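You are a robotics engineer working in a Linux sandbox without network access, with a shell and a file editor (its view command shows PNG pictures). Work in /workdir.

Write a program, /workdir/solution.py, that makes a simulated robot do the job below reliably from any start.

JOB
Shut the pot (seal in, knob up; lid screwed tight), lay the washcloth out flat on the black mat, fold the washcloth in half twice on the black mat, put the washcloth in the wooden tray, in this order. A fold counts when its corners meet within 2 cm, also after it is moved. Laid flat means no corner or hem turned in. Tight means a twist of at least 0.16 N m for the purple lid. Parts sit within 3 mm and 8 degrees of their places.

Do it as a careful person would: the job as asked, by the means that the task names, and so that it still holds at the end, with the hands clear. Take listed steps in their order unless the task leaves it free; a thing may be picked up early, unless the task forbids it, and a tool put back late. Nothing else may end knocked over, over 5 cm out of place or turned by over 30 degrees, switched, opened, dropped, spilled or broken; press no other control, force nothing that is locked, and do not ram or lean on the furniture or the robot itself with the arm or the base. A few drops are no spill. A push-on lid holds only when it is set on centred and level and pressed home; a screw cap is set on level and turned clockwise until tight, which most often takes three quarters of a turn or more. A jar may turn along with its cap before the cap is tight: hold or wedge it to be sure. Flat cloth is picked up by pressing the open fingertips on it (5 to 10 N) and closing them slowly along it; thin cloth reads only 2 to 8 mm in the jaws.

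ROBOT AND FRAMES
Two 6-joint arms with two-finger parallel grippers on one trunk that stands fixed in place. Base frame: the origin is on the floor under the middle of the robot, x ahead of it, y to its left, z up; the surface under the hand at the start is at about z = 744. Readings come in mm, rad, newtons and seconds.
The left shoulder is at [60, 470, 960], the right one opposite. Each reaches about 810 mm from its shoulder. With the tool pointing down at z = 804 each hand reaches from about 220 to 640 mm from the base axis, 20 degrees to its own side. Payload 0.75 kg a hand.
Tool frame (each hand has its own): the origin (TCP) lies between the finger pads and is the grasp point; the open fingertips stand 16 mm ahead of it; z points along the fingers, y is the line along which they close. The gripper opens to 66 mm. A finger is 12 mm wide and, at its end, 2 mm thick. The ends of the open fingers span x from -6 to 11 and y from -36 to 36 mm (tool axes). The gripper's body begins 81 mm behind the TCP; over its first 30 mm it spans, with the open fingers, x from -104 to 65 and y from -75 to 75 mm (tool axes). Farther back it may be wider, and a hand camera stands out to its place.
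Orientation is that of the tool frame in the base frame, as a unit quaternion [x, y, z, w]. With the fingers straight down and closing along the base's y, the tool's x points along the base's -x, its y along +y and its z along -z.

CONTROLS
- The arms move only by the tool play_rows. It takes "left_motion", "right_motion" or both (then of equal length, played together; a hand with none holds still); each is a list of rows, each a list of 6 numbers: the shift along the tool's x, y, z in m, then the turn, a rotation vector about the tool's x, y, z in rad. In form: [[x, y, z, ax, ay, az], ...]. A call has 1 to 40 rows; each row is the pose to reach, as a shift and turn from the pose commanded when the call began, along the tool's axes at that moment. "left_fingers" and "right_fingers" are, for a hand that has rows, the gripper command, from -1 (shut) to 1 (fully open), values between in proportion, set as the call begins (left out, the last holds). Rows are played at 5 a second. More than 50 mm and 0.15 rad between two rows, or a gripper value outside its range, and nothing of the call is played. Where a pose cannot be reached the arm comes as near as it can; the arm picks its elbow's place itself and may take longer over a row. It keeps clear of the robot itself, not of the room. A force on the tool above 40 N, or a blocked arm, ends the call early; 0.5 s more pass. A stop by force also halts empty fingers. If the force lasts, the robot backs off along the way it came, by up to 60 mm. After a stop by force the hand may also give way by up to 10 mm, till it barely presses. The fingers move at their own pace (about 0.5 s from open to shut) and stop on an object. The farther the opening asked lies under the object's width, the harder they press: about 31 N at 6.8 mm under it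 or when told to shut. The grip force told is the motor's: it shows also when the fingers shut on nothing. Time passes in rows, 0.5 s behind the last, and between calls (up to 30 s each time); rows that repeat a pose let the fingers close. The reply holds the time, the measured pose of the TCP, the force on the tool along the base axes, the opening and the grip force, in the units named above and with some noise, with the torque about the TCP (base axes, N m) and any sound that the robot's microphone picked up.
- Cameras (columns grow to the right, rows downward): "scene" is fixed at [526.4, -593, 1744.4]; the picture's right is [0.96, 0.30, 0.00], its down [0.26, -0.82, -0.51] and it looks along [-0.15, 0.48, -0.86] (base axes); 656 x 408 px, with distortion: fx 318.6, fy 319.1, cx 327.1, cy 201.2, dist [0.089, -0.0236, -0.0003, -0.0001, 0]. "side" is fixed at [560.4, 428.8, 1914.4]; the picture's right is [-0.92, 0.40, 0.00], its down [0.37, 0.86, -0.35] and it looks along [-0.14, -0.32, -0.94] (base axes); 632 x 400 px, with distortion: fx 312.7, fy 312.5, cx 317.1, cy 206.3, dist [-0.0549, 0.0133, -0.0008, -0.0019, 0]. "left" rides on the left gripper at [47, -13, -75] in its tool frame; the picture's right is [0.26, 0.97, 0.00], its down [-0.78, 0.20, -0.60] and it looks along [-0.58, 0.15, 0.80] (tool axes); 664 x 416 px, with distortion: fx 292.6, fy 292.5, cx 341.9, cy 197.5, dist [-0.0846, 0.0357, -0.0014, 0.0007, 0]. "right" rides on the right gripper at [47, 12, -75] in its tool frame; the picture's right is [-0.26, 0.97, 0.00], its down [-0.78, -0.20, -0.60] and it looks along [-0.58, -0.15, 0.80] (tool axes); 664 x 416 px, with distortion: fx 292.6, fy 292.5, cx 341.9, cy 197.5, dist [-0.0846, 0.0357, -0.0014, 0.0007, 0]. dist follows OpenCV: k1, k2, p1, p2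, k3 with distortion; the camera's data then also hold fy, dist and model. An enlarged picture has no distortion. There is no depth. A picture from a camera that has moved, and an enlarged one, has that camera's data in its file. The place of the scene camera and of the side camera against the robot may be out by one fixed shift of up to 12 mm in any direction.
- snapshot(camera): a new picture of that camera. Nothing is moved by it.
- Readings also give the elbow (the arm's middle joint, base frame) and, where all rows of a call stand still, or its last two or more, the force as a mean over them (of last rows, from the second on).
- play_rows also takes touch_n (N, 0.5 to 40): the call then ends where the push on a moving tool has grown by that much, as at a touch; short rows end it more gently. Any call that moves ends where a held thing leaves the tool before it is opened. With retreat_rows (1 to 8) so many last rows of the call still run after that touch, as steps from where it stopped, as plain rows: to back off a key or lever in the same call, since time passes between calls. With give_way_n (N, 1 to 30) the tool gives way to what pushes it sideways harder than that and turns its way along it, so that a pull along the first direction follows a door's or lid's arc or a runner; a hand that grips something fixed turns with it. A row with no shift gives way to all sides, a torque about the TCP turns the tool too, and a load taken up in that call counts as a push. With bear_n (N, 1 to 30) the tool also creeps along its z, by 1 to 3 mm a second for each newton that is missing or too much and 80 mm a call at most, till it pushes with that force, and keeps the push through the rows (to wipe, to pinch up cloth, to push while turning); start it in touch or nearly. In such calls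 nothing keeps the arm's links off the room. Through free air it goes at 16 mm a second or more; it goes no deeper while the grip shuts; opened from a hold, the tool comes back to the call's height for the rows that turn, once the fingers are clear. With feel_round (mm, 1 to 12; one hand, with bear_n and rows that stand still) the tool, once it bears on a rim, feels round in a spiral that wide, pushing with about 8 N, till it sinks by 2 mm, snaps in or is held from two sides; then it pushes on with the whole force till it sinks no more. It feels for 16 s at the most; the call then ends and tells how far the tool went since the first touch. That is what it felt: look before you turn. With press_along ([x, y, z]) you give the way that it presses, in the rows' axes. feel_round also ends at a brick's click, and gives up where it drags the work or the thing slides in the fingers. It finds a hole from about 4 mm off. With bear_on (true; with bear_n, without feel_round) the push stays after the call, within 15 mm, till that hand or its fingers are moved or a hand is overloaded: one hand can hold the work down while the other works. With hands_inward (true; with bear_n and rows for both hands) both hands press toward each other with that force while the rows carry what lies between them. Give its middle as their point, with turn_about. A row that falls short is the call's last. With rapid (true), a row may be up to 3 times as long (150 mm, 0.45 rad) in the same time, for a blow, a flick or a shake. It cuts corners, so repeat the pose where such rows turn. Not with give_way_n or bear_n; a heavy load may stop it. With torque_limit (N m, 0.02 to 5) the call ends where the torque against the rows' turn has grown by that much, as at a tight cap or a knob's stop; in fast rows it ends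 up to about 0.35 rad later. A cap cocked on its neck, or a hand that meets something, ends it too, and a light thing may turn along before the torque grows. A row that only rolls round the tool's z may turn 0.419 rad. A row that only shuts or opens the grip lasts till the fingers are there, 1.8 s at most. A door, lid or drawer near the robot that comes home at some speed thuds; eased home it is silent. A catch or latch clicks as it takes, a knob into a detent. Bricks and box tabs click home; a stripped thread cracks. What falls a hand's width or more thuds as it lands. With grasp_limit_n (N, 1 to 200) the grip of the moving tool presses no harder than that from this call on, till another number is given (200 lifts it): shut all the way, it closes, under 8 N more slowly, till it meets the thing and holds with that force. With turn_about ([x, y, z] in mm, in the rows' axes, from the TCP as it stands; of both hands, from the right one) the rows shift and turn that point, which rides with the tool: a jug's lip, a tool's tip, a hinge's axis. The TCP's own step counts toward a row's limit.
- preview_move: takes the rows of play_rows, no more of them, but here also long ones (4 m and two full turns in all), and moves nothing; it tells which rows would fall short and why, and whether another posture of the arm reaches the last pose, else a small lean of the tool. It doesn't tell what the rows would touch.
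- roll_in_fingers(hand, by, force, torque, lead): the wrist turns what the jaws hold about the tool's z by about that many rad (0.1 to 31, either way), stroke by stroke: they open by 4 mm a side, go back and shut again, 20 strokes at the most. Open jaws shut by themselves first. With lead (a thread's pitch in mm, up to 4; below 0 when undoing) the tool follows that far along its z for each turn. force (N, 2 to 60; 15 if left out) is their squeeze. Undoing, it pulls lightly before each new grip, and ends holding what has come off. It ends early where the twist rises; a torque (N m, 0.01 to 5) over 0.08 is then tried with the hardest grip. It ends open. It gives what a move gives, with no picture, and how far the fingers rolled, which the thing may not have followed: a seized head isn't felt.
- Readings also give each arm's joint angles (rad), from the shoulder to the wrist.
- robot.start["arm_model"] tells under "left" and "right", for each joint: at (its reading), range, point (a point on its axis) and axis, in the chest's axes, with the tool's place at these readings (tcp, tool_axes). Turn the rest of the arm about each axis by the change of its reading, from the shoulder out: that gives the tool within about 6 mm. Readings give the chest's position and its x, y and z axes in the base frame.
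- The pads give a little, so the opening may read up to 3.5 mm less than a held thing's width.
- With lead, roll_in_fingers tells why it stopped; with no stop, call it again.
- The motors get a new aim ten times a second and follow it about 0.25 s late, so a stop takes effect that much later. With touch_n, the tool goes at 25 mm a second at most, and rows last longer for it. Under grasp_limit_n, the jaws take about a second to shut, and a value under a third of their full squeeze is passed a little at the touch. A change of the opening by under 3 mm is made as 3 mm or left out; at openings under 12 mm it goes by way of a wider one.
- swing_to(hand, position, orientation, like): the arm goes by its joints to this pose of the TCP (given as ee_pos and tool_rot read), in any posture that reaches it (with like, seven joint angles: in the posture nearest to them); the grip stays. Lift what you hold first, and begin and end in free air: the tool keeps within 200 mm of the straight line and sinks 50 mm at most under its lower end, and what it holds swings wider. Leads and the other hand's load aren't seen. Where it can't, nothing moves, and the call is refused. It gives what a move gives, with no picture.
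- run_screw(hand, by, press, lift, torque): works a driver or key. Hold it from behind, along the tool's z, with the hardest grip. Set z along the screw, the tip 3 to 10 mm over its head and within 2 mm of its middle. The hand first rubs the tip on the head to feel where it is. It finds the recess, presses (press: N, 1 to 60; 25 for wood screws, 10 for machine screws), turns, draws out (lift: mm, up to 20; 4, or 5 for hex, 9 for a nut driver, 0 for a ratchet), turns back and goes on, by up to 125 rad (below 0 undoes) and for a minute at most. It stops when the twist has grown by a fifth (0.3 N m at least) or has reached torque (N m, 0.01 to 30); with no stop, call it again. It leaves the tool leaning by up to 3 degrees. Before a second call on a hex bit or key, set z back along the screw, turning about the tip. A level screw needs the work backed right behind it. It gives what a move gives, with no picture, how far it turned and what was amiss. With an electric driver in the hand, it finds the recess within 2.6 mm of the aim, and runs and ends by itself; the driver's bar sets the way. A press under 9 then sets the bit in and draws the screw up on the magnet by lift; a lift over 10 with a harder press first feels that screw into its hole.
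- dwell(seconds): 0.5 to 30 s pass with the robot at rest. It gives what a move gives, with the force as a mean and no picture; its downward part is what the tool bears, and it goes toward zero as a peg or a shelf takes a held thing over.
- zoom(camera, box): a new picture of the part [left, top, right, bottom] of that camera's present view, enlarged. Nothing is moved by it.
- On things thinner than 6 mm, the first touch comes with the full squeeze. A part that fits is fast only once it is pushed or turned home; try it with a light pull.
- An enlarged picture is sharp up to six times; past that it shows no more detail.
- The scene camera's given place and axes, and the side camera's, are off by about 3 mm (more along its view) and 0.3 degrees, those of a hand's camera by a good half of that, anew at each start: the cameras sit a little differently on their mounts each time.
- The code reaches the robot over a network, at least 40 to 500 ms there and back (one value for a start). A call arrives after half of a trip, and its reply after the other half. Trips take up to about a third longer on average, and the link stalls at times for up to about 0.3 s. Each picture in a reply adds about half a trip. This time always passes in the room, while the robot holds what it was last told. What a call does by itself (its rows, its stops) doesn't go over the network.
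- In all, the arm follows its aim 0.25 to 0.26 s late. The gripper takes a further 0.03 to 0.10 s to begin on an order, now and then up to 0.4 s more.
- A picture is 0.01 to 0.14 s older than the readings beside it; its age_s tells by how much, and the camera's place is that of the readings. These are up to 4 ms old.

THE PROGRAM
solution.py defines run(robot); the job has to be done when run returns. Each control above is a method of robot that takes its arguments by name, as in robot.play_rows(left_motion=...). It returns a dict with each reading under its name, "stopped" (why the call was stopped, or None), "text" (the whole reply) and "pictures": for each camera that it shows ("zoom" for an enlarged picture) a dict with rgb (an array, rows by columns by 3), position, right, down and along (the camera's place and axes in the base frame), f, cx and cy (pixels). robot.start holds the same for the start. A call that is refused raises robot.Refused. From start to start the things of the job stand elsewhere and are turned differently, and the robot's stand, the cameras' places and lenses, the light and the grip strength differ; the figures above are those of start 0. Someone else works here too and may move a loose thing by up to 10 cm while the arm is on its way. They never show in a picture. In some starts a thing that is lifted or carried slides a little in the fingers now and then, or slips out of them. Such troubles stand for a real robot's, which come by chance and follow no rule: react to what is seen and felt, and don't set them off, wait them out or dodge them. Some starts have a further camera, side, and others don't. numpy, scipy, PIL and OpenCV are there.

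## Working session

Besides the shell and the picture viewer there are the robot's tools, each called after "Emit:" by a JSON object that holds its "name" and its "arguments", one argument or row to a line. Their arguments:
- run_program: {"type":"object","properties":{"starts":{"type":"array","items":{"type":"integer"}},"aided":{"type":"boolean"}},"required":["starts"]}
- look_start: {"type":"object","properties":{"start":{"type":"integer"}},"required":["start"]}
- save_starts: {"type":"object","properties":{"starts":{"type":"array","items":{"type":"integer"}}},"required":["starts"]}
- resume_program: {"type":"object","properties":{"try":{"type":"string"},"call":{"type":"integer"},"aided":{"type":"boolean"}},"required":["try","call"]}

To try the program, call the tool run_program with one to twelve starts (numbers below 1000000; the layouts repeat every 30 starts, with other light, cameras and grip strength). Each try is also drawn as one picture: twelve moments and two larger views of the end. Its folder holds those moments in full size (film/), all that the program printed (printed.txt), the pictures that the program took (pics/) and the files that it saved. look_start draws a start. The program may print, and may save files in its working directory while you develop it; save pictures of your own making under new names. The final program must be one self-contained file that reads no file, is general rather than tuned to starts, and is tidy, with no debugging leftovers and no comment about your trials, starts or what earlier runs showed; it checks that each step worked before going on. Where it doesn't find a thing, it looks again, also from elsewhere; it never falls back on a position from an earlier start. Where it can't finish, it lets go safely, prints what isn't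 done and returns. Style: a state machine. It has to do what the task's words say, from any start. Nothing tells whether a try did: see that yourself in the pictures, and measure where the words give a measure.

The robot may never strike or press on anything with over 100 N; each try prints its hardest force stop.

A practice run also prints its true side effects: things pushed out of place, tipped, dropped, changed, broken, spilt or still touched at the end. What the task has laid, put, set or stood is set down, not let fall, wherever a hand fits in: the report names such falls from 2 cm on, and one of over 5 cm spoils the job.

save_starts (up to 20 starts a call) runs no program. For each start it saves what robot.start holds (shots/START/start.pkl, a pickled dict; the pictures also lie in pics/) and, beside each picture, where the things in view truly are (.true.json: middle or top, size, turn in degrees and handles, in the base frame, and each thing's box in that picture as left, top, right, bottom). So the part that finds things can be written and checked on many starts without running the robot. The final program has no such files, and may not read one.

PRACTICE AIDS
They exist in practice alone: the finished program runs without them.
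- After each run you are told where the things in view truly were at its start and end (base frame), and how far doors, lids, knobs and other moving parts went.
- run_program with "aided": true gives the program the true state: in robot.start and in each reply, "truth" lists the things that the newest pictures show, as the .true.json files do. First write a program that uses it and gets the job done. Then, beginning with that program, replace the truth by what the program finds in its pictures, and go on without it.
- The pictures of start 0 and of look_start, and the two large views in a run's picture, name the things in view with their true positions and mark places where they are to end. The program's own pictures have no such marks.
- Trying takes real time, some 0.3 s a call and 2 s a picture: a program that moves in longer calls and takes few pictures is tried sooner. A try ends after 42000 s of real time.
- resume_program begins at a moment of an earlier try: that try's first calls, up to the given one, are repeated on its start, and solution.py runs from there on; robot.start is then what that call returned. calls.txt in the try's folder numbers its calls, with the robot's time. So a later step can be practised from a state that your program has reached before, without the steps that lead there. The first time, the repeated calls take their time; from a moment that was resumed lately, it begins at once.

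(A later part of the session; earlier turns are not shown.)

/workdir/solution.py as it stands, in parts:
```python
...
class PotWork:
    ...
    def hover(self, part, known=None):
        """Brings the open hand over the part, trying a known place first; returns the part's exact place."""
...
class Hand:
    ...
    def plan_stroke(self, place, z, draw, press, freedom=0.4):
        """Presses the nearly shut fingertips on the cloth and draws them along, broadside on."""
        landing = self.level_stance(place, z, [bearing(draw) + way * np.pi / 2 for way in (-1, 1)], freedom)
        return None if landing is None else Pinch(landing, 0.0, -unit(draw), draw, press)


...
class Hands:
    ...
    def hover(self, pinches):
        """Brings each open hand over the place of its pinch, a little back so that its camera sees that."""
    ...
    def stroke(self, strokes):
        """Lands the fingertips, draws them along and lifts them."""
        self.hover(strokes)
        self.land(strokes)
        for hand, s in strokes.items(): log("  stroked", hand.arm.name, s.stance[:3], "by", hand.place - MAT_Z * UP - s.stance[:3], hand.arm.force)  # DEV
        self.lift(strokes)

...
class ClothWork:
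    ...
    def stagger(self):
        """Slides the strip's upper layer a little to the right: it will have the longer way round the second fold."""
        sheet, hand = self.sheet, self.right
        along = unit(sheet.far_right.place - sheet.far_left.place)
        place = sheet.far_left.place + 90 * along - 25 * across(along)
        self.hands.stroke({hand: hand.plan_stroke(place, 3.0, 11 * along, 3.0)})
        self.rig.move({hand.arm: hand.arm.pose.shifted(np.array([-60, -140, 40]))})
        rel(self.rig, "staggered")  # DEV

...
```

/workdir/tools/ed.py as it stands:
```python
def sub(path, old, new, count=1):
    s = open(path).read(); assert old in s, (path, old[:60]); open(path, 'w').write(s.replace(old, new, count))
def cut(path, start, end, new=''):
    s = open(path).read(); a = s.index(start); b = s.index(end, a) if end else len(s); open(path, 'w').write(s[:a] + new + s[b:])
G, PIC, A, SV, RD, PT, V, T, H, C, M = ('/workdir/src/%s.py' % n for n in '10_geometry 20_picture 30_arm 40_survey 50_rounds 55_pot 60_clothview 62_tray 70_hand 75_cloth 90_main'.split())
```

```bash
cd /workdir && cat src/30_arm.py src/dev.py
```

```text
class Arm:
    """One arm: its geometry, its calibration and the play that friction gives its joints."""

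    PLAY = np.array([1.2, 10.5, 6.5, 0.8, 3.2, 2.4]) / 1000
    STIFFNESS = np.array([72, 265, 227, 47, 78, 12]) * 1000.0
    # Joint offsets, sag, shoulder shift, link lengths, and the camera mount's turn and shift.
    SPREAD = np.r_[0.02, 0.015, 0.015, 0.06, 0.06, 0.08, [0.008] * 3, 10, 10, 5, 2.5, 2.5, [0.005] * 3, [1.5] * 3]
    # How far the wrist may be from the shoulder, and the elbow behind it.
    STRETCH, ELBOW_ROOM = 575.0, 100.0
    BODY = np.array([[x, y, z] for x, y in ((-104, -35), (-104, 35), (65, -40), (65, 40), (0, -75), (0, 75))
                     for z in (-81, -140)], float)

    def __init__(self, name, start):
        model = start["arm_model"][name]
        points = np.array(model["point"], float)
        self.name = name
        self.side = 1.0 if name == LEFT else -1.0
        self.shoulder = np.array(start["chest position"]) + points[1]
        self.upper, self.fore = length(points[3] - points[1]), length(points[5] - points[3])
        self.hand = length(model["tcp"] - points[5])
        self.calibration = np.zeros(len(self.SPREAD))
        self.lag = np.zeros(6)
        self.strain = np.zeros(6)
        self.fingers = None
        self.walls = np.full(2, np.inf)
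        self.read(start)
        self.mount = self.reading.inverse() @ Picture(start["pictures"][name]).pose

    def read(self, reply):
        rotation = Rotation.from_quat(reply[self.name + "_tool_rot"]).as_matrix()
        self.reading = Pose(reply[self.name + "_ee_pos"], rotation)
        self.opening = reply[self.name + "_opening"]
        self.force = np.array(reply.get(self.name + "_mean force", reply[self.name + "_force"]))
        self.moment = np.array(reply[self.name + "_moment"])

    @property
    def pose(self):
        return self.true_pose(self.reading)

    def wrist(self, pose):
        return pose.p - self.hand * pose.R[:, 2]

    def joints(self, pose):
        """The six joint axes, and a point on each, with the tool at this pose."""
        wrist = self.wrist(pose)
        span = wrist - self.shoulder
        pitch = unit([-span[1], span[0], 0.0])
        distance = min(length(span), self.upper + self.fore - 1)
        bend = np.arccos((self.upper ** 2 + distance ** 2 - self.fore ** 2) / (2 * self.upper * distance))
        elbow = self.shoulder + self.upper * turn(-bend * pitch) @ unit(span)
        forearm = unit(wrist - elbow)
        axes = np.array([UP, pitch, pitch, forearm, unit(np.cross(forearm, pose.R[:, 2])), pose.R[:, 2]])
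        return axes, np.array([self.shoulder, self.shoulder, elbow, wrist, wrist, wrist])

    def jacobian(self, pose):
        axes, points = self.joints(pose)
        return np.hstack([axes, np.cross(axes, pose.p - points)]).T

    def true_pose(self, reading, calibration=None, joints=None):
        x = self.calibration if calibration is None else calibration
        axes, points = joints or self.joints(reading)
        load = (points[3] + reading.p) / 2
        levers = (np.cross(load - points, -UP) * axes).sum(axis=1) / 400
        angles = x[:6] + np.array([0, x[6], x[7], x[8], x[8], 0]) * levers
        p, R = reading.p, reading.R
        for axis, point, angle in zip(axes[::-1], points[::-1], angles[::-1]):
            joint = turn(axis * angle)
            p, R = point + joint @ (p - point), joint @ R
        return Pose(p + x[9:12] + x[12] * unit(points[2] - points[1]) + x[13] * axes[3], R)

    def reading_for(self, pose, rounds=3):
        reading = pose
        for _ in range(rounds):
            reading = reading @ self.true_pose(reading).inverse() @ pose
        return reading

    def true_mount(self, calibration=None):
        x = self.calibration if calibration is None else calibration
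        return self.mount.twisted(x[14:20])

    def place_picture(self, picture):
        """Gives a picture from this hand its calibrated pose."""
        if not hasattr(picture, "reading"):
            picture.reading = picture.pose @ self.mount.inverse()
        picture.tool = self.true_pose(picture.reading)
        picture.pose = picture.tool @ self.true_mount()

    def calibrate(self, pictures, mat, reaches):
        """Fits the calibration to the mat's edges; returns how many edge points agree."""
        joints = [self.joints(picture.reading) for picture in pictures]
        for reach in reaches:
            matches = [mat.match_edge(picture, reach) for picture in pictures]

            def misses(x):
                mount = self.true_mount(x)
                return np.concatenate([match.misses(self.true_pose(match.picture.reading, x, j) @ mount)
                                       for match, j in zip(matches, joints)])

            self.calibration = robust_fit(misses, self.SPREAD, self.calibration, max(1.5, reach / 8), rounds=3)
            for picture in pictures:
                self.place_picture(picture)
        errors = np.abs(misses(self.calibration))
        log("calibrate", self.name, len(errors), (errors < 1.5).sum(), np.median(errors).round(2), np.degrees(self.calibration[:9]), self.calibration[9:14], np.degrees(self.calibration[14:17]), self.calibration[17:])  # DEV
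        return int((errors < 1.5).sum())

    def reaches(self, pose, stretch=STRETCH):
        body = pose.p + self.BODY @ pose.R.T
        if (length(self.wrist(pose) - self.shoulder) > stretch + 40
                or (body[:, :2] > self.walls - 8).any() or body[:, 2].min() < MAT_Z + 15):
            return False
        reading = self.reading_for(pose, 1)
        axes, points = self.joints(reading)
        elbow, span = points[2:4] - self.shoulder
        roll = np.arccos(np.clip(axes[4] @ reading.R[:, 1], -1, 1))
        bend, in_plane = np.arccos(axes[3] @ axes[5]), axes[4] @ axes[1]
        return (length(span) < stretch and length(span[:2]) > 120
                and elbow[2] > 0.185 * self.upper and elbow[:2] @ unit(span[:2]) > -self.ELBOW_ROOM
                and (0.17 if in_plane > 0.85 else 0.3) < bend < 2.05 and roll < 2.8 and in_plane > 0.3)

    def balls(self):
        """Centres and radii of balls that fill the arm as it stands."""
        pose = self.pose
        points = self.joints(pose)[1]
        chain = [(points[1], 70), (points[2], 65), (points[3], 60), (pose.p - 120 * pose.R[:, 2], 105),
                 (pose.p - 45 * pose.R[:, 2], 55), (pose.tip, 8 + self.opening / 2)]
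        return [(a + (b - a) * t, r + (s - r) * t)
                for (a, r), (b, s) in zip(chain, chain[1:]) for t in np.linspace(0, 1, 8)]

    def azimuth(self, point):
        return bearing(np.asarray(point)[:2] - self.shoulder[:2])

    def roll(self, pose):
        """The hand's yaw, were it not leaning, from the arm's own heading."""
        upright = turn(tilt_of(pose.R) * unit(np.cross(pose.R[:, 2], -UP))) @ pose.R
        return wrap(bearing(-upright[:, 0]) - self.azimuth(pose.p))

    def pushing(self, pose, force):
        """The pose to aim at for the soft joints to push with this force at the fingertips of pose."""
        jacobian = self.jacobian(pose)
        torques = jacobian.T @ np.r_[np.cross(pose.tip - pose.p, force), force]
        return pose.twisted(jacobian @ (torques / self.STIFFNESS))

    @property
    def aim(self):
        """Where the hand would be if it touched nothing."""
        return self.true_pose(self.reading.twisted(self.strain))

    @property
    def command(self):
        """What the motors were last told, as a reading."""
        free = self.reading.twisted(self.strain)
        return free.twisted(self.jacobian(free) @ self.lag)

    def rows(self, poses):
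        """Rows that lead through these poses, with each joint's play taken up, and the play that is left."""
        previous, command = self.reading.twisted(self.strain), self.command
        lag, rows = self.lag, [np.zeros(6)]
        for pose in poses:
            reading = self.reading_for(pose)
            jacobian = self.jacobian(reading)
            change = np.linalg.lstsq(jacobian, previous.twist_to(reading), rcond=None)[0]
            lag = np.clip(lag + change * self.PLAY / 0.0006, -self.PLAY, self.PLAY)
            row = command.inverse() @ reading.twisted(jacobian @ lag)
            spin = rotation_vector(row.R)
            spin += 2 * np.pi * unit(spin) * np.round((rows[-1][3:] - spin) @ unit(spin) / (2 * np.pi))
            step = np.r_[row.p / 1000, spin] - rows[-1]
            rows.append(rows[-1] + step / max(1, length(step[:3]) / 0.049, length(step[3:]) / 0.147))
            previous = reading
        return np.round(rows[1:], 5).tolist(), lag


class Rig:
    """The robot: calibrated moves and pictures."""

    def __init__(self, robot):
        self.robot = robot
        self.left, self.right = Arm(LEFT, robot.start), Arm(RIGHT, robot.start)
        self.arms = (self.left, self.right)
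        self.first = {name: Picture(data) for name, data in robot.start["pictures"].items()}
        self.fixed = {name: picture.pose for name, picture in self.first.items() if name not in (LEFT, RIGHT)}
        self.reply = robot.start

    def other(self, arm):
        return self.right if arm is self.left else self.left

    def call(self, control, **arguments):
        try:
            self.reply = getattr(self.robot, control)(**arguments)
        except self.robot.Refused as refusal:
            raise Trouble(f"{control} was refused: {refusal}") from refusal
        note_reply(control, arguments, self.reply)  # DEV
        if LEFT + "_ee_pos" in self.reply:
            for arm in self.arms:
                arm.read(self.reply)
        return self.reply

    def play(self, paths, openings=None, touching=False, **options):
        """Plays a pose a row for each arm in paths; returns why it stopped early, if it did."""
        count = max(len(path) for path in paths.values())
        for first in range(0, count, 40):
            arguments, lags, ends = dict(options), {}, {}
            for arm, path in paths.items():
                poses = (path + path[-1:] * (count - len(path)))[first:first + 40]
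                arguments[arm.name + "_motion"], lags[arm] = arm.rows(poses)
                ends[arm] = arm.reading_for(poses[-1])
                if openings and arm in openings:
                    arguments[arm.name + "_fingers"] = float(np.clip(2 * openings[arm] / FULL_OPENING - 1, -1, 1))
            reply = self.call("play_rows", **arguments)
            stopped = reply["stopped"] or next((key for key in reply if "out of reach" in key), None)
            for arm in paths:
                note_lag(arm, lags[arm], ends[arm], paths[arm], touching or stopped)  # DEV
                if not stopped:
                    arm.lag, arm.strain = lags[arm], touching * arm.reading.twist_to(ends[arm])
                elif "row's line" in stopped:
                    arm.lag = lags[arm]
                else:
                    arm.lag, arm.strain = np.zeros(6), np.zeros(6)
            if stopped:
                return stopped
        return None

    def move(self, goals, speed=170.0, rest=0, **options):
        """Leads each arm in straight legs through its goal or list of goals, all in step."""
        legs = {arm: [arm.aim] + (goal if isinstance(goal, list) else [goal]) for arm, goal in goals.items()}
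        count = max(len(stops) for stops in legs.values())
        paths = {arm: [] for arm in goals}
        for k in range(1, count):
            starts = {arm: stops[min(k - 1, len(stops) - 1)] for arm, stops in legs.items()}
            twists = {arm: starts[arm].twist_to(stops[min(k, len(stops) - 1)]) for arm, stops in legs.items()}
            rows = max(max(length(t[3:]) / (speed / 5), length(t[:3]) / 0.12) for t in twists.values())
            rows = max(1, int(np.ceil(rows)))
            for arm in goals:
                paths[arm] += [starts[arm].twisted(twists[arm] * i / rows) for i in range(1, rows + 1)]
        return self.play({arm: path + path[-1:] * rest for arm, path in paths.items()}, **options)

    def settle(self, arm, pose, tolerance=1.2, **options):
        """Moves the hand to pose and corrects what it falls short by."""
        for _ in range(3):
            stopped = self.move({arm: pose}, rest=2, **options)
            log("   settle", arm.pose.twist_to(pose)[3:], np.degrees(arm.pose.twist_to(pose)[:3]))  # DEV
            if stopped or length(arm.pose.p - pose.p) < tolerance:
                break
        return stopped

    def press(self, arm, pose, force):
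        """Touches what the hand meets at about pose and presses straight down on it, till about that force is read."""
        stopped = self.move({arm: arm.pushing(pose, -2 * UP)}, speed=25, rest=2, touching=True)
        log("   press touch", arm.force, pose.twist_to(arm.pose)[3:])  # DEV
        pose, asked = pose.shifted((arm.pose.p[2] - pose.p[2]) * UP), 0.4 * force
        for _ in range(6):
            if stopped or force - arm.force[2] < 2.0:
                break
            stopped = self.move({arm: arm.pushing(pose, -asked * UP)}, speed=40, rest=2, touching=True)
            log("   press", asked, arm.force, pose.twist_to(arm.pose)[3:])  # DEV
            asked += 0.55 * (force - arm.force[2])
        return stopped

    def ease(self, arms):
        """Takes the push off without moving the hands."""
        motions = {}
        for arm in arms:
            row = arm.command.inverse() @ arm.reading
            whole = np.r_[row.p / 1000, rotation_vector(row.R)]
            motions[arm.name + "_motion"] = [(whole * share).tolist() for share in (0.25, 0.5, 0.75, 1.0)]
            arm.lag, arm.strain = np.zeros(6), np.zeros(6)
        self.call("play_rows", **motions)

    def shut(self, arms, force=200, rows=3):
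        """Shuts the fingers where they stand."""
        aims = {arm: arm.reading.twisted(arm.strain) for arm in arms}
        self.still(arms, rows, {arm: 0 for arm in arms}, grasp_limit_n=force)
        for arm in arms:
            arm.strain = arm.reading.twist_to(aims[arm])

    def still(self, arms, rows=1, openings=None, **options):
        """Rows that stand still, to work the fingers or to bear on something."""
        for arm in arms:
            options[arm.name + "_motion"] = [[0.0] * 6] * rows
            if openings and arm in openings:
                options[arm.name + "_fingers"] = float(np.clip(2 * openings[arm] / FULL_OPENING - 1, -1, 1))
        return self.call("play_rows", **options)["stopped"]

    def look(self, camera, box=None):
        """A picture, enlarged if a box is given, with its calibrated pose."""
        if box is None:
            data = self.call("snapshot", camera=camera)["pictures"][camera]
        else:
            data = self.call("zoom", camera=camera, box=[int(round(v)) for v in box])["pictures"]["zoom"]
        picture = Picture(data, self.first[camera].table_colour)
        if camera in self.fixed:
            picture.pose = self.fixed[camera]
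        else:
            getattr(self, camera).place_picture(picture)
        self.mark_hidden(camera, picture)
        note_picture(camera, picture)  # DEV
        return picture

    def mark_hidden(self, camera, picture):
        """Marks the pixels in which the robot itself shows."""
        picture.hidden = np.zeros(picture.rgb.shape[:2], np.float32)
        for arm in self.arms:
            if arm.name != camera:
                for centre, radius in arm.balls():
                    depth = (centre - picture.pose.p) @ picture.pose.R[:, 2]
                    if depth > radius:
                        pixel = picture.project(centre).astype(int).tolist()
                        cv2.circle(picture.hidden, pixel, int(picture.focal[0] * radius / depth), 1.0, -1)
            elif arm.fingers is not None and arm.opening > FULL_OPENING / 2:
                pixels = np.indices(picture.size).T
                whole = self.first[camera].project(picture.pose.p + picture.rays(pixels), picture.pose)
                picture.hidden = np.fmax(picture.hidden, picture.sample(whole, arm.fingers))

    def look_at(self, camera, points):
        """The part of a camera's view that holds these points, enlarged."""
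        first = self.first[camera]
        if camera in self.fixed:
            pose = self.fixed[camera]
        else:
            pose = getattr(self, camera).pose @ getattr(self, camera).true_mount()
        pixels = np.clip(first.project(points, pose), 0, first.size)
        low, high = pixels.min(axis=0), pixels.max(axis=0)
        if (high - low).min() < 12:
            return self.look(camera)
        return self.look(camera, np.r_[low, high])


import pickle, time, io, traceback, gzip  # DEV
np.set_printoptions(precision=1, suppress=True, linewidth=220)  # DEV
_DEV = dict(calls=0, t=0.0, truth={}, f=None, quiet=False, t0=time.time())  # DEV
TRUTH = _DEV['truth']  # DEV
def log(*a):  # DEV
    if _DEV['quiet']: print(*a); return  # DEV
    if _DEV['f'] is None: _DEV['f'] = open('log.txt', 'w')  # DEV
    a = [round(float(x), 2) if isinstance(x, (float, np.floating)) else x for x in a]  # DEV
    print('[%d %.0fs]' % (_DEV['calls'], _DEV['t']), *a, file=_DEV['f'], flush=True)  # DEV
def note_reply(control, args, r):  # DEV
    _DEV['reply'] = r; _DEV['calls'] += 1; _DEV['t'] = r.get('time', _DEV['t'])  # DEV
    for t in r.get('truth') or []: TRUTH[t['name']] = t  # DEV
    if r.get('stopped'): log('   stopped:', r['stopped'])  # DEV
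    extra = {k: v for k, v in r.items() if not (k in ('stopped', 'text', 'time', 'truth', 'pictures', 'taken', 'arm_model', 'stops so far') or k.startswith(('left_', 'right_', 'chest')) or 'joints allow' in k or 'of its own' in k)}  # DEV
    if extra: log('   told:', extra)  # DEV
def note_picture(camera, p):  # DEV
    d = {k: v for k, v in vars(p).items() if k not in ('rgb', 'colour', 'hidden')}  # DEV
    d = {k: (v.p, v.R) if isinstance(v, Pose) else v for k, v in d.items()}  # DEV
    p.number = _DEV['calls']  # DEV
    _DEV.setdefault('pics', {})[_DEV['calls']] = dict(d, camera=camera, truth=dict(TRUTH), rgb=cv2.imencode('.jpg', p.rgb, [cv2.IMWRITE_JPEG_QUALITY, 93])[1] if _DEV.get('keep') else None, hidden=cv2.imencode('.png', (p.hidden > .5).astype(np.uint8))[1] if _DEV.get('keep') else None)  # DEV
def keep(name, value):  # DEV
    pickle.dump(value, open(name + '.pkl', 'wb'))  # DEV
def dump(name, rgb):  # DEV
    if not _DEV['quiet']: cv2.imwrite('d%03d_%s.jpg' % (_DEV['calls'], name), np.nan_to_num(rgb).astype(np.uint8)[..., ::-1])  # DEV
def finish_dev():  # DEV
    keep('pics', _DEV.get('pics', {})); keep('lags', _DEV.get('lags', [])); log('real seconds', time.time() - _DEV['t0'])  # DEV
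def checkpoint(name, thing):  # DEV
    import copyreg  # DEV
    class P(pickle.Pickler):  # DEV
        def persistent_id(self, o):  # DEV
            if o is _DEV.get('robot'): return 'robot'  # DEV
            if isinstance(o, type) and globals().get(o.__name__) is o and o.__module__ == Pose.__module__: return o.__name__  # DEV
    f = gzip.open('ck_%s.pkl' % name, 'wb', 1); P(f).dump((thing, _DEV['calls'], dict(TRUTH))); f.close(); log('checkpoint', name)  # DEV
def restore(path):  # DEV
    class U(pickle.Unpickler):  # DEV
        def persistent_load(self, i): return _DEV.get('robot') if i == 'robot' else globals()[i]  # DEV
    thing, _DEV['calls'], t = U(gzip.open(path, 'rb')).load(); TRUTH.update(t)  # DEV
    return thing  # DEV
def dump_view(v, pictures, seen, z):  # DEV
    plan = v.plan; ims = [np.nan_to_num(plan.draw(p, z, p.rgb.astype(np.float32))) * (0.4 + 0.6 * s[..., None]) for p, s in zip(pictures, seen)]  # DEV
    ims = [np.ascontiguousarray(i.astype(np.uint8)) for i in ims]  # DEV
    if v.found:  # DEV
        for im in ims:  # DEV
            cv2.polylines(im, [plan.cell(v.outline).round().astype(np.int32)], True, (255, 0, 0), 1)  # DEV
            for c in v.corners + v.true_corners:  # DEV
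                q = plan.cell(c.place).astype(int).tolist(); cv2.circle(im, q, 4, (0, 255, 0) if c.score > .45 else (255, 0, 255), 1)  # DEV
                cv2.putText(im, '%.1f' % c.score, (q[0] + 5, q[1]), 0, .35, (255, 255, 255))  # DEV
        x = plan.cell(v.outline); a = np.maximum(x.min(0).astype(int) - 30, 0); b = x.max(0).astype(int) + 30  # DEV
        ims = [i[a[1]:b[1], a[0]:b[0]] for i in ims]  # DEV
        log('view area %.2f' % (v.area / 90000), [(c.place.round().astype(int).tolist(), int(np.degrees(c.angle)), round(float(c.score), 1), c.hems) for c in v.true_corners])  # DEV
    v.image = np.hstack(ims); dump('view', v.image)  # DEV
def dump_round(part, picture, foot):  # DEV
    im = picture.rgb.copy()  # DEV
    for r, h in part.circles:  # DEV
        for q in picture.project(foot + r * part.RING + h * UP)[::2]: cv2.circle(im, tuple(q.round().astype(int).tolist()), 1, (0, 255, 0), -1)  # DEV
    _DEV['round'] = im; dump(part.name.replace(' ', '_'), im)  # DEV
def note_lag(arm, lag, end, path, bad):  # DEV
    e = np.linalg.lstsq(arm.jacobian(arm.reading), arm.reading.twist_to(end), rcond=None)[0]  # DEV
    _DEV.setdefault('lags', []).append(dict(n=_DEV['calls'], arm=arm.name, old=arm.lag, new=lag, e=e, rows=len(path), rest=sum(p is path[-1] for p in path) - 1, bad=bool(bad) or bool(arm.strain.any()), p=arm.reading.p, q=_DEV['reply'].get(arm.name + '_joint angles')))  # DEV
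PARAMS = {}; F = dict()  # DEV
def fail_once(what):  # DEV
    if what in PARAMS.get('fail_once', ()) and what not in _DEV: _DEV[what] = True; return True  # DEV
class Halt(Exception): pass  # DEV
def true_corners(rig): return np.array(TRUTH['washcloth']['own_corners']) + rig.off  # DEV
def note_mat(rig, mat): rig.off = np.r_[mat.centre - TRUTH['black mat']['top'][:2], 0] if 'black mat' in TRUTH else np.zeros(3); log('mat', mat.centre, np.degrees(mat.yaw), 'off', rig.off)  # DEV
def corner_error(rig, p):  # DEV
    if 'washcloth' not in TRUTH: return None  # DEV
    d = p - true_corners(rig)[:, :2]; return d[np.argmin(np.linalg.norm(d, axis=1))]  # DEV
def hang_truth(rig, tip):  # DEV
    if 'washcloth' in TRUTH: c = true_corners(rig); return 'true', round(tip[2] - c[:, 2].min()), 'held at', np.sort(np.linalg.norm(c - tip, axis=1)).round()  # DEV
def log_cloth(rig, look=False):  # DEV
    if 'washcloth' not in TRUTH: return  # DEV
    if look: show_hands(rig, 'end', 90)  # DEV
    c = true_corners(rig); t = TRUTH['washcloth']; d = np.linalg.norm(c[:, None] - c, axis=2)  # DEV
    line = ('cloth', (c - [0, 0, MAT_Z]).round(0).astype(int).tolist(), 'open', t['lies_open'], 'top', t['top_z'] - MAT_Z, 'pairs %.0f all %.0f' % (min(max(d[0, 1], d[2, 3]), max(d[0, 3], d[1, 2])), d.max()))  # DEV
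    if line != _DEV.get('line'): log(*line)  # DEV
    _DEV['line'] = line  # DEV
def show_hands(rig, name, half):  # DEV
    if not PARAMS.get('peek'): return  # DEV
    box = np.array([a.pose.tip + [x * half, y * half * .5, z] for a in rig.arms for x in (-1, 1) for y in (-1, 1) for z in (MAT_Z - a.pose.tip[2], 0)])  # DEV
    dump(name, rig.look_at('scene', box).rgb)  # DEV
def peek(rig, arms):  # DEV
    if not PARAMS.get('peek'): return  # DEV
    ims = []  # DEV
    for a in arms:  # DEV
        box = np.array([a.pose.tip + a.pose.R @ [x * 20, y * 32, 0] for x in (-1, 1) for y in (-1, 1)]); ims.append(cv2.resize(rig.look_at(a.name, box).rgb, (332, 208)))  # DEV
    dump('peek', np.hstack(ims)); log_cloth(rig)  # DEV
def rel(rig, what):  # DEV
    if 'washcloth' not in TRUTH or not PARAMS.get('peek'): return  # DEV
    rig.look('scene', [300, 180, 360, 220]); c = true_corners(rig) - [0, 0, MAT_Z]  # DEV
    if not hasattr(rig, 'order') or what == 'flat':  # DEV
        if what != 'flat': return  # DEV
        m = c.mean(0); rig.order = [int(np.argmax((c - m)[:, :2] @ d)) for d in ([1, -1], [-1, -1], [-1, 1], [1, 1])]  # DEV
    c = c[rig.order]; r = lambda v: str(v.round().astype(int).tolist()).replace(' ', ''); d = np.linalg.norm(c[:, None] - c, axis=2)  # DEV
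    if what == 'flat' or d[0, 1] < 80: log('REL', what, *(rig.order if what == 'flat' else ()), 'BR', r(c[0]), 'TR-BR', r(c[1] - c[0]), 'BL', r(c[3]), 'TL-BL', r(c[2] - c[3]), *(('BL-BR', r(c[3] - c[0]), 'ALL %.1f' % d.max(), 'xy %.1f' % np.linalg.norm(c[:, None, :2] - c[:, :2], axis=2).max()) if d.max() < 100 else ()))  # DEV
def shots(rig, name, places, half=45):  # DEV
    if not PARAMS.get('peek'): return  # DEV
    boxes = [np.array([[p[0] + a * half, p[1] + b * half, z] for a in (-1, 1) for b in (-1, 1) for z in (744, 770)]) for p in places]  # DEV
    dump(name, np.hstack([cv2.resize(rig.look_at('scene', box).rgb[:, 120:540], (250, 247)) for box in boxes]))  # DEV
def corner_shots(cloth, cameras, z):  # DEV
    rig = cloth.rig; c = cloth.sheet.far_left; box = at_height(Plan(c.place + 45 * c.inward, 70, 10).xy.reshape(-1, 2), z)  # DEV
    ps = [rig.look_at(camera, box) for camera in cameras]; log('CORNER', [p.number for p in ps], c.place, z)  # DEV
def enter_state(job, state):  # DEV
    log('STATE', state, job.entered[state] + 1)  # DEV
    if state in ('look_into_pot', 'press_seal', 'centre_seal', 'set_lid_on', 'turn_lid') or (state == 'find_cloth' and not job.entered[state]):  # DEV
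        for n in ('body butter pot', 'white seal', 'purple lid'):  # DEV
            if n in TRUTH: t = TRUTH[n]; log('  T', n[-4:], t.get('centre'), 'yaw', t.get('yaw'), 'tilt', t.get('tilt'), t.get('foot_top_z'))  # DEV
    if state in PARAMS.get('halt_at', ()) and _DEV.get('begun') or _DEV['t'] - _DEV['t_first'] > PARAMS.get('halt_time', 1e9): raise Halt(state)  # DEV
    _DEV['begun'] = True  # DEV
    if PARAMS.get('checkpoints') and state not in ('survey', 'look_into_pot', 'press_seal', 'judge_cloth', 'look_into_tray', 'turn_lid'): ck(job, state)  # DEV
def ck(job, state):  # DEV
    r = job.rig.call('dwell', seconds=0.5); name = '%03d_%s' % (_DEV['calls'], state); checkpoint(name, (job, state))  # DEV
    open('ck.idx', 'a').write(repr((name, r['time'], list(r['left_ee_pos']) + list(r['right_ee_pos']))) + '\n')  # DEV
def note_trouble(job, state, trouble):  # DEV
    log('TROUBLE', state, trouble)  # DEV
    if PARAMS.get('peek'): dump('trouble', job.rig.look('scene').rgb); log_cloth(job.rig)  # DEV
    if state in PARAMS.get('halt_trouble', ()): raise Halt(state)  # DEV
def skip_pot(job):  # DEV
    job.cloth = ClothWork(job.rig, job.pot.mat, np.array(TRUTH['body butter pot']['centre']) + job.rig.off); return 'find_cloth'  # DEV
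def variant():  # DEV
    import glob, os  # DEV
    Q = eval(open('/workdir/queue.txt').read())  # DEV
    n = len(set(os.path.basename(d)[:3] for d in glob.glob('/workdir/runs/*') if os.path.basename(d)[:3] >= Q[0] and os.path.exists(d + '/log.txt') and os.path.realpath(d) != os.path.realpath('.')))  # DEV
    log('VAR', n, Q[1 + n]); return Q[1 + n]  # DEV
def dev_run(robot):  # DEV
    import glob, os  # DEV
    _DEV['robot'] = robot; _DEV['keep'] = PARAMS.get('keep', True); s = robot.start; _DEV['t_first'] = s.get('time', 0)  # DEV
    try:  # DEV
        if s.get('time', 0) < 1:  # DEV
            note_reply('start', {}, s); _DEV['calls'] = 0; job, state = Job(robot), 'survey'  # DEV
        else:  # DEV
            here = np.r_[s['left_ee_pos'], s['right_ee_pos']]  # DEV
            found = [(abs(t - s['time']) + np.abs(here - p).max(), os.path.dirname(f) + '/ck_%s.pkl' % n) for f in glob.glob('/workdir/runs/*/ck.idx') for n, t, p in map(eval, open(f))]  # DEV
            job, state = restore(PARAMS.get('ck') or min(found)[1]); _DEV['t'] = s['time']; log('resumed', min(found))  # DEV
            if PARAMS.get('ck'):  # DEV
                for a in job.rig.arms: a.read(s); a.strain = np.zeros(6)  # DEV
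        if job.cloth is not None: job.cloth.leeway = getattr(job.cloth, 'leeway', 0)  # DEV
        if PARAMS.get('queue'): PARAMS.update(variant())  # DEV
        for k, v in PARAMS.items():  # DEV
            if k in F: F[k] = v  # DEV
            if '.' in k: setattr(globals()[k.split('.')[0]], k.split('.')[1], v)  # DEV
        if 'experiment' in globals(): return experiment(job)  # DEV
        job.run(PARAMS.get('state', state)); log('END steps', job.steps_done)  # DEV
    except Halt as h: log('HALT', h)  # DEV
    except Exception: log(traceback.format_exc()); print('EXC')  # DEV
    finally: finish_dev()  # DEV
```

```bash
cd /workdir && ls runs/220_start120 | head -80 && grep -n -i -B12 -A8 "blocked" runs/220_start120/log.txt | cut -c1-260 | head -60; cat src/55_pot.py
```

```text
calls.txt
ck.idx
ck_021_find_cloth.pkl
ck_027_trail.pkl
ck_045_find_cloth.pkl
ck_052_trail.pkl
ck_070_find_cloth.pkl
ck_077_trail.pkl
ck_101_stretch.pkl
ck_125_lay.pkl
ck_135_find_cloth.pkl
ck_142_trail.pkl
ck_160_find_cloth.pkl
ck_167_trail.pkl
ck_185_find_cloth.pkl
ck_192_trail.pkl
ck_207_stretch.pkl
ck_240_lay.pkl
ck_250_fold_once.pkl
ck_272_fold_twice.pkl
ck_323_stow.pkl
d023_view.jpg
d026_view.jpg
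d030_view.jpg
d034_peek.jpg
d038_hang.jpg
d047_view.jpg
d051_view.jpg
d055_view.jpg
d059_peek.jpg
d063_hang.jpg
d072_view.jpg
d076_view.jpg
d080_view.jpg
d084_peek.jpg
d089_view.jpg
d093_peek.jpg
d097_hang.jpg
d104_view.jpg
d106_view.jpg
d110_peek.jpg
d118_view.jpg
d120_view.jpg
d124_peek.jpg
d128_hem.jpg
d130_trouble.jpg
d137_view.jpg
d141_view.jpg
d145_view.jpg
d149_peek.jpg
d153_hang.jpg
d162_view.jpg
d166_view.jpg
d170_view.jpg
d174_peek.jpg
d178_hang.jpg
d187_view.jpg
d191_view.jpg
d195_view.jpg
d199_peek.jpg
d203_hang.jpg
d210_view.jpg
d212_view.jpg
d216_peek.jpg
d224_view.jpg
d226_view.jpg
d230_peek.jpg
d235_view.jpg
d239_peek.jpg
d242_hem.jpg
d249_view.jpg
d253_view.jpg
d254_view.jpg
d259_peek.jpg
d261_hang.jpg
d270_view.jpg
d281_view.jpg
d284_view.jpg
d288_peek.jpg
d296_peek.jpg
85-[112 214s]   carried right 1.9 [ 606.  -109.9   18.1] off [-0.4  2.4 -1.9] yaw 47.51 tilt 27.03
86-[118 222s] view area 0.45 []
87-[118 222s] cloth [[431, 2, 1], [606, 215, 6], [430, 27, 2], [591, -123, 38]] open 0.45 top 41.0 pairs 258 all 340
88-[120 226s] view area 0.12 []
89-[120 226s]   close look left [438.5  -8. ] [ 2.6 -1.2] err [  9.8 -11.2]
90-[122 231s]   landed left [445.4  -7.2   1.2] off [ 2.  -0.5 -0.6] yaw -64.09 lean [ 8.4 -8.6] roll 3.62 [-6.5  6.3  6.2]
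91-[123 233s]   shut left 1.6 moved [6.6 2.  0.1] roll 3.74 [-5.1  6.   6.4]
92-[124 233s] cloth [[437, 2, 1], [604, 213, 9], [430, 27, 3], [591, -123, 38]] open 0.44 top 39.0 pairs 255 all 337
93-[124 233s] STATE lay 1
94-[125 234s] checkpoint 125_lay
95-[127 245s]   carried left 1.6 [696.5 116.4 319.2] off [-14.5 -28.6  -0.8] yaw -90.0 tilt 69.0
96-[127 245s]   carried right 1.9 [ 693.  -101.9  319. ] off [-18.   33.1  -1. ] yaw -90.0 tilt 70.19
97:[129 246s]    stopped: stopped in row 4 (right hand): the arm was blocked; the commanded pose is now the measured one
98:[129 246s]    told: {'stopped in row 4 (right hand)': 'the arm was blocked; the commanded pose is now the measured one'}
99-[129 246s]   carried left 1.6 [685.  111.6 288.3] off [344.  -33.4 280.3] yaw -116.24 tilt 63.11
100-[129 246s]   carried right 1.9 [682.6 -98.  293.8] off [341.6  37.  285.8] yaw -61.91 tilt 64.29
101-[129 246s] TROUBLE lay the cloth slipped or the hand was stopped
102-[130 246s] cloth [[692, 123, 275], [686, 65, 9], [686, -74, 37], [657, -108, 303]] open 0.12 top 305.0 pairs 235 all 342
103-[134 255s] STATE find_cloth 4
104-[135 256s] checkpoint 135_find_cloth
105-[137 261s] view area 0.20 []
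106-[141 264s] view area 0.18 [([527, 97], 107, 1.0, [54, 102]), ([540, -147], 85, 0.7, [42, 42]), ([440, 80], 100, 0.6, [150, 36]), ([459, -125], 103, 0.5, [66, 60])]
class PotWork:
    """Finds, carries and fits the pot's parts with the left hand."""

    TRAVEL_Z = TABLE_Z + 105
    # Where to look, from the mat's middle.
    SEARCH = ((-110, 330), (-200, 290), (-110, 520), (-110, 140), (90, 330), (90, 520), (90, 140), (-200, 420), (-110, -40))
    # From the TCP to where the camera sees the pot past a held part.
    ASIDE = np.array([28.0, 72.0, 0.0])
    KNOB_WIDTH, KNOB_HEIGHT, STRADDLE, RIM_WIDTH = 12.4, 12.0, 26.0, 44.0
    LID_WIDTH, LID_DEPTH, THREAD_PITCH = 55.0, 5.0, 4.0
    SPREAD, TIGHT, FIRM_PRESS, HARD_PRESS = 38.0, 0.2, 22.0, 32.5
    # The pot is to stand this far from the walls, and at most this much nearer to the robot than the mat's middle.
    ROOM_TO_TURN, NEAREST = 110.0, 205.0

    def __init__(self, rig, mat):
        self.rig, self.mat, self.arm = rig, mat, rig.left
        self.overviews = []
        self.pot = None
        self.taken_from = None

    def travel(self, pose, opening=None):
        """Up, across above everything on the table, and down to pose."""
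        high = [end.shifted(max(0.0, self.TRAVEL_Z - end.tip[2]) * UP) for end in (self.arm.pose, pose)]
        return self.rig.move({self.arm: [high[0], halfway(self.arm, *high), high[1], pose]}, rest=2,
                             openings=None if opening is None else {self.arm: opening})

    def search(self):
        """Pictures of the table: first those at hand, then new ones."""
        yield from self.overviews[::-1][:3]
        for place in self.SEARCH:
            self.rig.move({self.arm: [lifted(self.arm, 860), watch_pose(self.arm, self.mat.place(place), 400)]},
                          speed=200, rest=2, openings={self.arm: FULL_OPENING})
            self.overviews.append(self.rig.look(self.arm.name))
            yield self.overviews[-1]

    def sightings(self, part):
        """Places where the part seems to stand: first the clear ones, then the faint ones."""
        plan, tried = Plan(self.mat.place([30, 280]), [300, 380], 2), []
        for least in (0.45, 0.3, 0.2):
            for picture in self.search() if least == 0.45 else self.overviews[-len(self.SEARCH):]:
                foot = part.spot(picture, plan, least, tried)
                log("spot", part.name, foot)  # DEV
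                if foot is not None:
                    tried.append(foot)
                    yield foot, picture

    def grip_axes(self, part, foot, picture=None):
        """The hand's axes that keep it clear of the walls, and the fingers clear of what the picture shows; None if none do."""
        around = np.array([[x, side * (part.radius + y), 0.0]
                           for x in (-12, 0, 12) for y in range(6, 46, 4) for side in (-1, 1)])
        for tilt in (0.0, -0.15, -0.3, -0.45):
            choices = []
            for change in np.arange(-2.4, 2.41, 0.1):
                yaw, cost = self.arm.azimuth(foot) + change, 0.3 * abs(change)
                if picture is not None:
                    colour = picture.sample(picture.project(foot + around @ tool_axes(yaw).T)[None])
                    cost += 4 * (~(is_table(colour) | (colour[..., 2] < -0.3) & ~is_purple(colour))).mean()
                if self.arm.reaches(Pose.with_tip(foot, tool_axes(yaw, tilt))):
                    choices.append((cost, yaw))
            if choices:
                log("grip yaw", np.degrees(min(choices)[1]), "tilt", tilt, "cost", min(choices)[0])  # DEV
                return tool_axes(min(choices)[1], tilt)
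        return None

    def measure(self, part, foot, **options):
        self.close_up = self.rig.look_at(self.arm.name, part.box(foot, 14))
        return part.measure(self.close_up, foot, **options)

    def hover(self, part, known=None):
        """Brings the open hand over the part, trying a known place first; returns the part's exact place."""
        for foot, picture in chain([] if known is None else [(known, None)], self.sightings(part)):
            above = foot + (part.height + 30) * UP
            if length(self.arm.pose.tip - above) > 12 or self.arm.opening < FULL_OPENING - 5:
                axes = self.grip_axes(part, foot, picture)
                if axes is None:
                    continue
                self.travel(Pose.with_tip(above, axes), FULL_OPENING)
            foot = self.measure(part, at_height(foot, TABLE_Z), rise=2.0)
            if foot is not None:
                return foot
        raise Trouble(f"the {part.name} was not found within reach")

    def grasp(self, foot, axes, clear_height, grip_height, width):
        """Shuts the fingers on a round thing at grip_height over its foot; returns the foot in the tool frame."""
        arm, rig = self.arm, self.rig
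        grip = Pose.with_tip(foot + grip_height * UP, axes)
        above = grip.shifted((clear_height - grip_height + 6) * UP)
        rig.move({arm: [halfway(arm, arm.pose, above.shifted(20 * UP)), above.shifted(20 * UP), above]},
                 speed=100, rest=2, openings={arm: width + 18})
        if rig.settle(arm, grip, 2.0, speed=50) or arm.pose.p[2] - grip.p[2] > 4:
            raise Trouble("the fingers came down on something")
        rig.shut([arm])
        log("   shut", arm.opening)  # DEV
        if abs(arm.opening + 1.5 - width) > 4:
            raise Trouble("the fingers did not close on the part")
        return arm.pose.R.T @ (foot - arm.pose.p)

    def pick(self, part, grip_height, width):
        held = self.grasp(self.hover(part), self.arm.pose.R, part.height, grip_height, width)
        self.taken_from = self.arm.pose
        return held

    def let_go(self, opening=FULL_OPENING):
        self.rig.ease([self.arm])
        self.rig.still([self.arm], 2, {self.arm: opening})
        self.rig.move({self.arm: self.arm.pose.shifted(42 * UP)}, speed=80, rest=1)
        self.taken_from = None

    def put_back(self):
        """Sets a part that is still in the fingers down where it was taken."""
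        if self.taken_from is not None and self.arm.opening > 6:
            self.travel(self.taken_from.shifted(25 * UP))
            self.rig.move({self.arm: self.taken_from}, speed=30, rest=1, touching=True)
        self.let_go(min(FULL_OPENING, self.arm.opening + 12))

    def bring(self, part, held):
        """Carries the held part to just over the pot; returns the pose in which its foot is level with the rim."""
        arm, rig = self.arm, self.rig
        start = arm.pose.R
        for change in sorted(np.arange(-2.4, 2.41, 0.1), key=abs):
            axes = turn((arm.azimuth(self.pot) + change - bearing(-start[:, 0])) * UP) @ start
            over = Pose(self.pot + (POT.height + 22) * UP - axes @ held, axes)
            aside = over.shifted(-at_height(axes @ self.ASIDE, 0.0))
            if arm.reaches(over.shifted(-40 * UP)) and arm.reaches(aside):
                break
        else:
            raise Trouble("the pot is out of reach")
        if self.travel(aside):
            raise Trouble(f"the {part.name} did not get to the pot")
        foot = self.measure(part, arm.pose.p + arm.pose.R @ held, reach=6.0, rise=6.0, held=True)
        if foot is None:
            raise Trouble(f"the {part.name} does not sit in the fingers")
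        log("held", held, arm.pose.R.T @ (foot - arm.pose.p))  # DEV
        held = arm.pose.R.T @ (foot - arm.pose.p)
        pot = self.measure(POT, self.pot)
        if pot is None:
            raise Trouble("the pot has moved")
        self.pot = pot
        level = Pose(pot + POT.height * UP - axes @ held, axes)
        rig.move({arm: [level.shifted(22 * UP), level.shifted(8 * UP)]}, speed=80, rest=2)
        if rig.settle(arm, level.shifted(3 * UP), speed=40):
            raise Trouble(f"the {part.name} did not get to the pot")
        return level

    def find_open_pot(self):
        """Looks into the pot; True if the seal is not in it."""
        self.find_pot(POT)
        return POT.coloured(self.close_up, self.pot, is_butter) > POT.coloured(self.close_up, self.pot, is_white)

    def insert_seal(self):
        level = self.bring(SEAL, self.pick(SEAL, 4.5, self.KNOB_WIDTH))
        self.rig.press(self.arm, level, self.FIRM_PRESS)
        self.let_go(24)

    def turned_axes(self, quarters):
        """The hand's axes over the pot, so many quarter turns from the arm's own heading if there is room."""
        rim = self.pot + POT.height * UP
        choices = [tool_axes(self.arm.azimuth(rim) + wrap((quarters + k) * np.pi / 2)) for k in (0, 2, 1, 3)]
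        return next((axes for axes in choices if self.arm.reaches(Pose.with_tip(rim, axes))), self.arm.pose.R)

    def centre_seal(self, quarters):
        """Takes a seal that lies askew on the rim by its knob, from straight over the pot, and presses it in.

        The fingers centre it along the line on which they close."""
        foot, axes = self.pot + (POT.height - 2) * UP, self.turned_axes(quarters)
        self.grasp(foot, axes, self.KNOB_HEIGHT + 2, 6.0, self.KNOB_WIDTH)
        self.rig.settle(self.arm, Pose.with_tip(foot + 12 * UP, axes), speed=30)
        self.rig.press(self.arm, Pose.with_tip(foot + 8 * UP, axes), self.FIRM_PRESS)
        self.let_go(24)

    def press_seal(self, quarters):
        """Feels for the rim, then presses the seal on both sides of its knob; returns how far under the rim it lies."""
        arm, rig, axes = self.arm, self.rig, self.turned_axes(quarters)
        rim = Pose(self.pot + POT.height * UP - axes @ lowest_nip(0.0), axes)
        above = rim.shifted(20 * UP)
        rig.move({arm: [halfway(arm, arm.pose, above), above]}, speed=80, rest=2, openings={arm: self.RIM_WIDTH})
        if rig.settle(arm, rim.shifted(6 * UP), speed=40) or rig.press(arm, rim, 14):
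            return 0.0
        rim = rim.shifted((arm.pose.p[2] - rim.p[2]) * UP)
        rig.ease([arm])
        rig.move({arm: rim.shifted(6 * UP)}, speed=40)
        rig.settle(arm, rim.shifted(5 * UP), speed=40, openings={arm: self.STRADDLE})
        rig.press(arm, rim.shifted(-2 * UP), self.HARD_PRESS)
        depth = rim.p[2] - arm.pose.p[2]
        log("knob rise", -depth, "rim", rim.tip[2] - 792)  # DEV
        self.let_go(self.STRADDLE)
        return depth

    def find_pot(self, part):
        """Brings the hand over the pot, which it first shifts from the table's edge, and from walls that leave no room."""
        self.pot = self.hover(part, self.pot)
        nearest = [self.mat.centre[0] - self.NEAREST, -np.inf]
        shift = at_height(np.clip(self.pot[:2], nearest, self.arm.walls - self.ROOM_TO_TURN) - self.pot[:2], 0.0)
        if length(shift) > 12:
            self.grasp(self.pot, self.arm.pose.R, part.height + 8, 28.0, self.LID_WIDTH - 1)
            start = self.arm.pose
            self.rig.move({self.arm: [start.shifted(4 * UP), start.shifted(shift + 4 * UP), start.shifted(shift)]},
                          speed=50, rest=2)
            self.let_go()
            self.pot = self.hover(part, self.pot + shift)

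    def set_lid_on(self):
        level = self.bring(LID, self.pick(LID, 6.0, self.LID_WIDTH))
        seat = level.shifted(-self.LID_DEPTH * UP)
        self.rig.press(self.arm, seat, 10)
        log("lid rise", self.arm.pose.p[2] - seat.p[2])  # DEV
        if self.arm.pose.p[2] - seat.p[2] > 2.8:
            raise Trouble("the lid did not go over the neck")
        self.let_go()

    def free_rolls(self, tip):
        """The longest run of angles from the arm's own heading, clockwise, at which the hand has room."""
        runs = [[]]
        for change in np.arange(2.4, -2.41, -0.12):
            if self.arm.reaches(Pose.with_tip(tip, tool_axes(self.arm.azimuth(tip) + change))):
                runs[-1].append(change)
            else:
                runs.append([])
        if max(map(len, runs)) < 5:
            raise Trouble("there is no room to turn the lid")
        return max(runs, key=len)

    def turn_lid(self):
        """One clockwise stroke with the spread fingertips on the lid, pressing so that the pot stays.

        Returns how far it turned and whether the lid came tight."""
        arm, rig = self.arm, self.rig
        self.find_pot(CAPPED_POT)
        top = self.pot + CAPPED_POT.height * UP
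        rolls = self.free_rolls(top)
        touch = Pose.with_tip(top, tool_axes(arm.azimuth(top) + rolls[0]))
        above = touch.shifted(25 * UP)
        rig.move({arm: [halfway(arm, arm.pose, above), above]}, openings={arm: self.SPREAD})
        rig.settle(arm, touch.shifted(6 * UP), 1.5, speed=50)
        if rig.press(arm, touch, self.HARD_PRESS):
            raise Trouble("the fingertips did not come to bear on the lid")
        pushed, first = arm.aim, arm.roll(arm.pose)
        path = [Pose(pushed.p - self.THREAD_PITCH * angle / (2 * np.pi) * UP, pushed.R @ turn(angle * UP))
                for angle in rolls[0] - np.array(rolls[1:])]
        z0 = arm.pose.tip[2]  # DEV
        stopped = rig.play({arm: path}, touching=True, torque_limit=self.TIGHT)
        turned = first - arm.roll(arm.pose)
        log("stroke", np.degrees(turned), arm.force, arm.moment * 100, z0, arm.pose.tip - self.pot)  # DEV
        self.pot = at_height(arm.pose.tip, TABLE_Z)
        self.let_go(self.SPREAD)
        return turned, "torque" in (stopped or "")
```

```bash
cd /workdir && python3 -c "
import cv2, numpy as np
a=cv2.imread('runs/220_start120/d128_hem.jpg'); b=cv2.imread('runs/220_start120/d130_trouble.jpg')
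print(a.shape,b.shape)
h=max(a.shape[0],b.shape[0])
f=lambda i: cv2.resize(i,(int(i.shape[1]*h/i.shape[0]),h))
cv2.imwrite('viz/a.png',np.hstack([f(a),f(b)]))"; sed -n 125,131p runs/220_start120/calls.txt | cut -c1-400; grep -n "carried" runs/220_start120/log.txt | tail -40 | cut -c1-200 | head -12
```

```text
(412, 656, 3) (408, 656, 3)
125 234.2 s dwell
126 243.4 s play_rows
127 244.6 s play_rows
128 244.8 s zoom
129 246.3 s play_rows
130 246.6 s snapshot
131 251.5 s play_rows
99:[129 246s]   carried left 1.6 [685.  111.6 288.3] off [344.  -33.4 280.3] yaw -116.24 tilt 63.11
100:[129 246s]   carried right 1.9 [682.6 -98.  293.8] off [341.6  37.  285.8] yaw -61.91 tilt 64.29
117:[150 286s]   carried left 2.6 [485.8 -11.2 399.5] off [ 1.   0.2 -0.5] yaw 96.1 tilt 55.05
118:[151 293s]   carried left 2.6 [374.5  88.1 449. ] off [-1.9  3.1 -1. ] yaw -50.59 tilt 32.95
120:[155 305s]   carried left 2.6 [ 256.1 -153.   298.3] off [-1.  -2.  -3.7] yaw -50.59 tilt 40.63
121:[156 310s]   carried left 2.6 [536.5 118.1  20.2] off [-0.6 -5.3  0.2] yaw -50.59 tilt 7.14
136:[175 347s]   carried left 1.9 [459.1  71.9 396.5] off [-1.5 -0.4 -3.5] yaw 18.33 tilt 38.84
137:[176 350s]   carried left 1.9 [374.5  87.8 451.4] off [-1.8  2.8  1.4] yaw -50.59 tilt 36.65
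139:[180 362s]   carried left 1.9 [ 254.8 -152.1  301.9] off [-2.4 -1.2 -0.1] yaw -50.59 tilt 44.46
140:[181 367s]   carried left 1.9 [538.7 117.8  20.3] off [ 1.6 -5.7  0.3] yaw -50.59 tilt 10.38
155:[200 399s]   carried right 2.2 [454.6  13.3 392.7] off [-0.9  0.4 -7.3] yaw 16.59 tilt 50.72
156:[201 401s]   carried right 2.2 [376.4 -36.5 453.9] off [ 0.1 -1.5  3.9] yaw 53.99 tilt 41.85
```

View /workdir/viz/a.png

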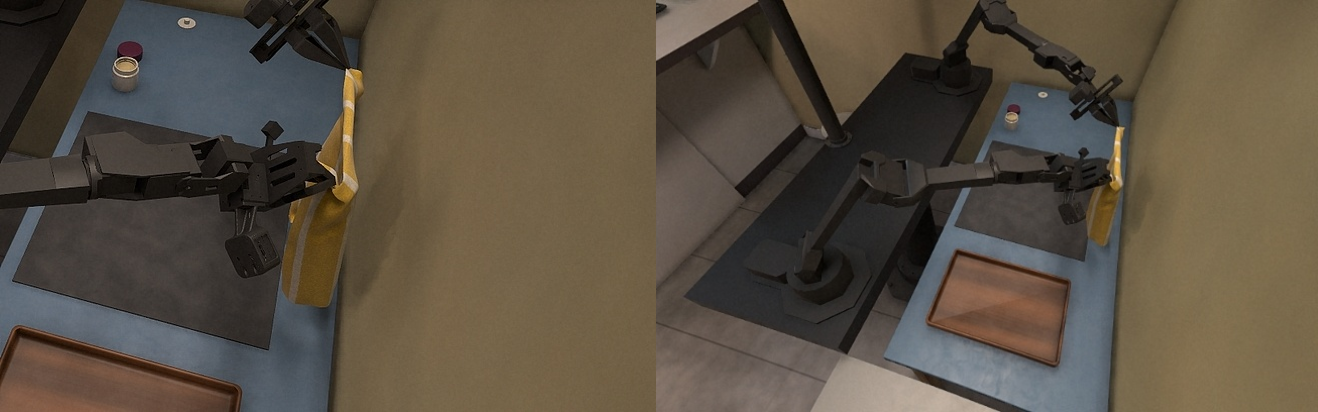

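```bash
cd /workdir && PYTHONPATH=tools python3 - <<'E'
from ed import *
sub(C,"hand.plan_stroke(place, 3.0, 11 * along, 3.0)","hand.plan_stroke(place, 3.0, 14 * along, 3.0)")
sub(H,'''        """Lands the fingertips, draws them along and lifts them."""
        self.hover(strokes)''','''        """Lands the fingertips, draws them along and lifts them; strokes that are out of reach are left out."""
        if None in strokes.values():
            return
        self.hover(strokes)''')
E
./mk 'peek=1,checkpoints=1,keep=0' && tail -2 solution.py
```

```text
    Job(robot).run()
PARAMS.update(dict(peek=1,checkpoints=1,keep=0))  # DEV
```

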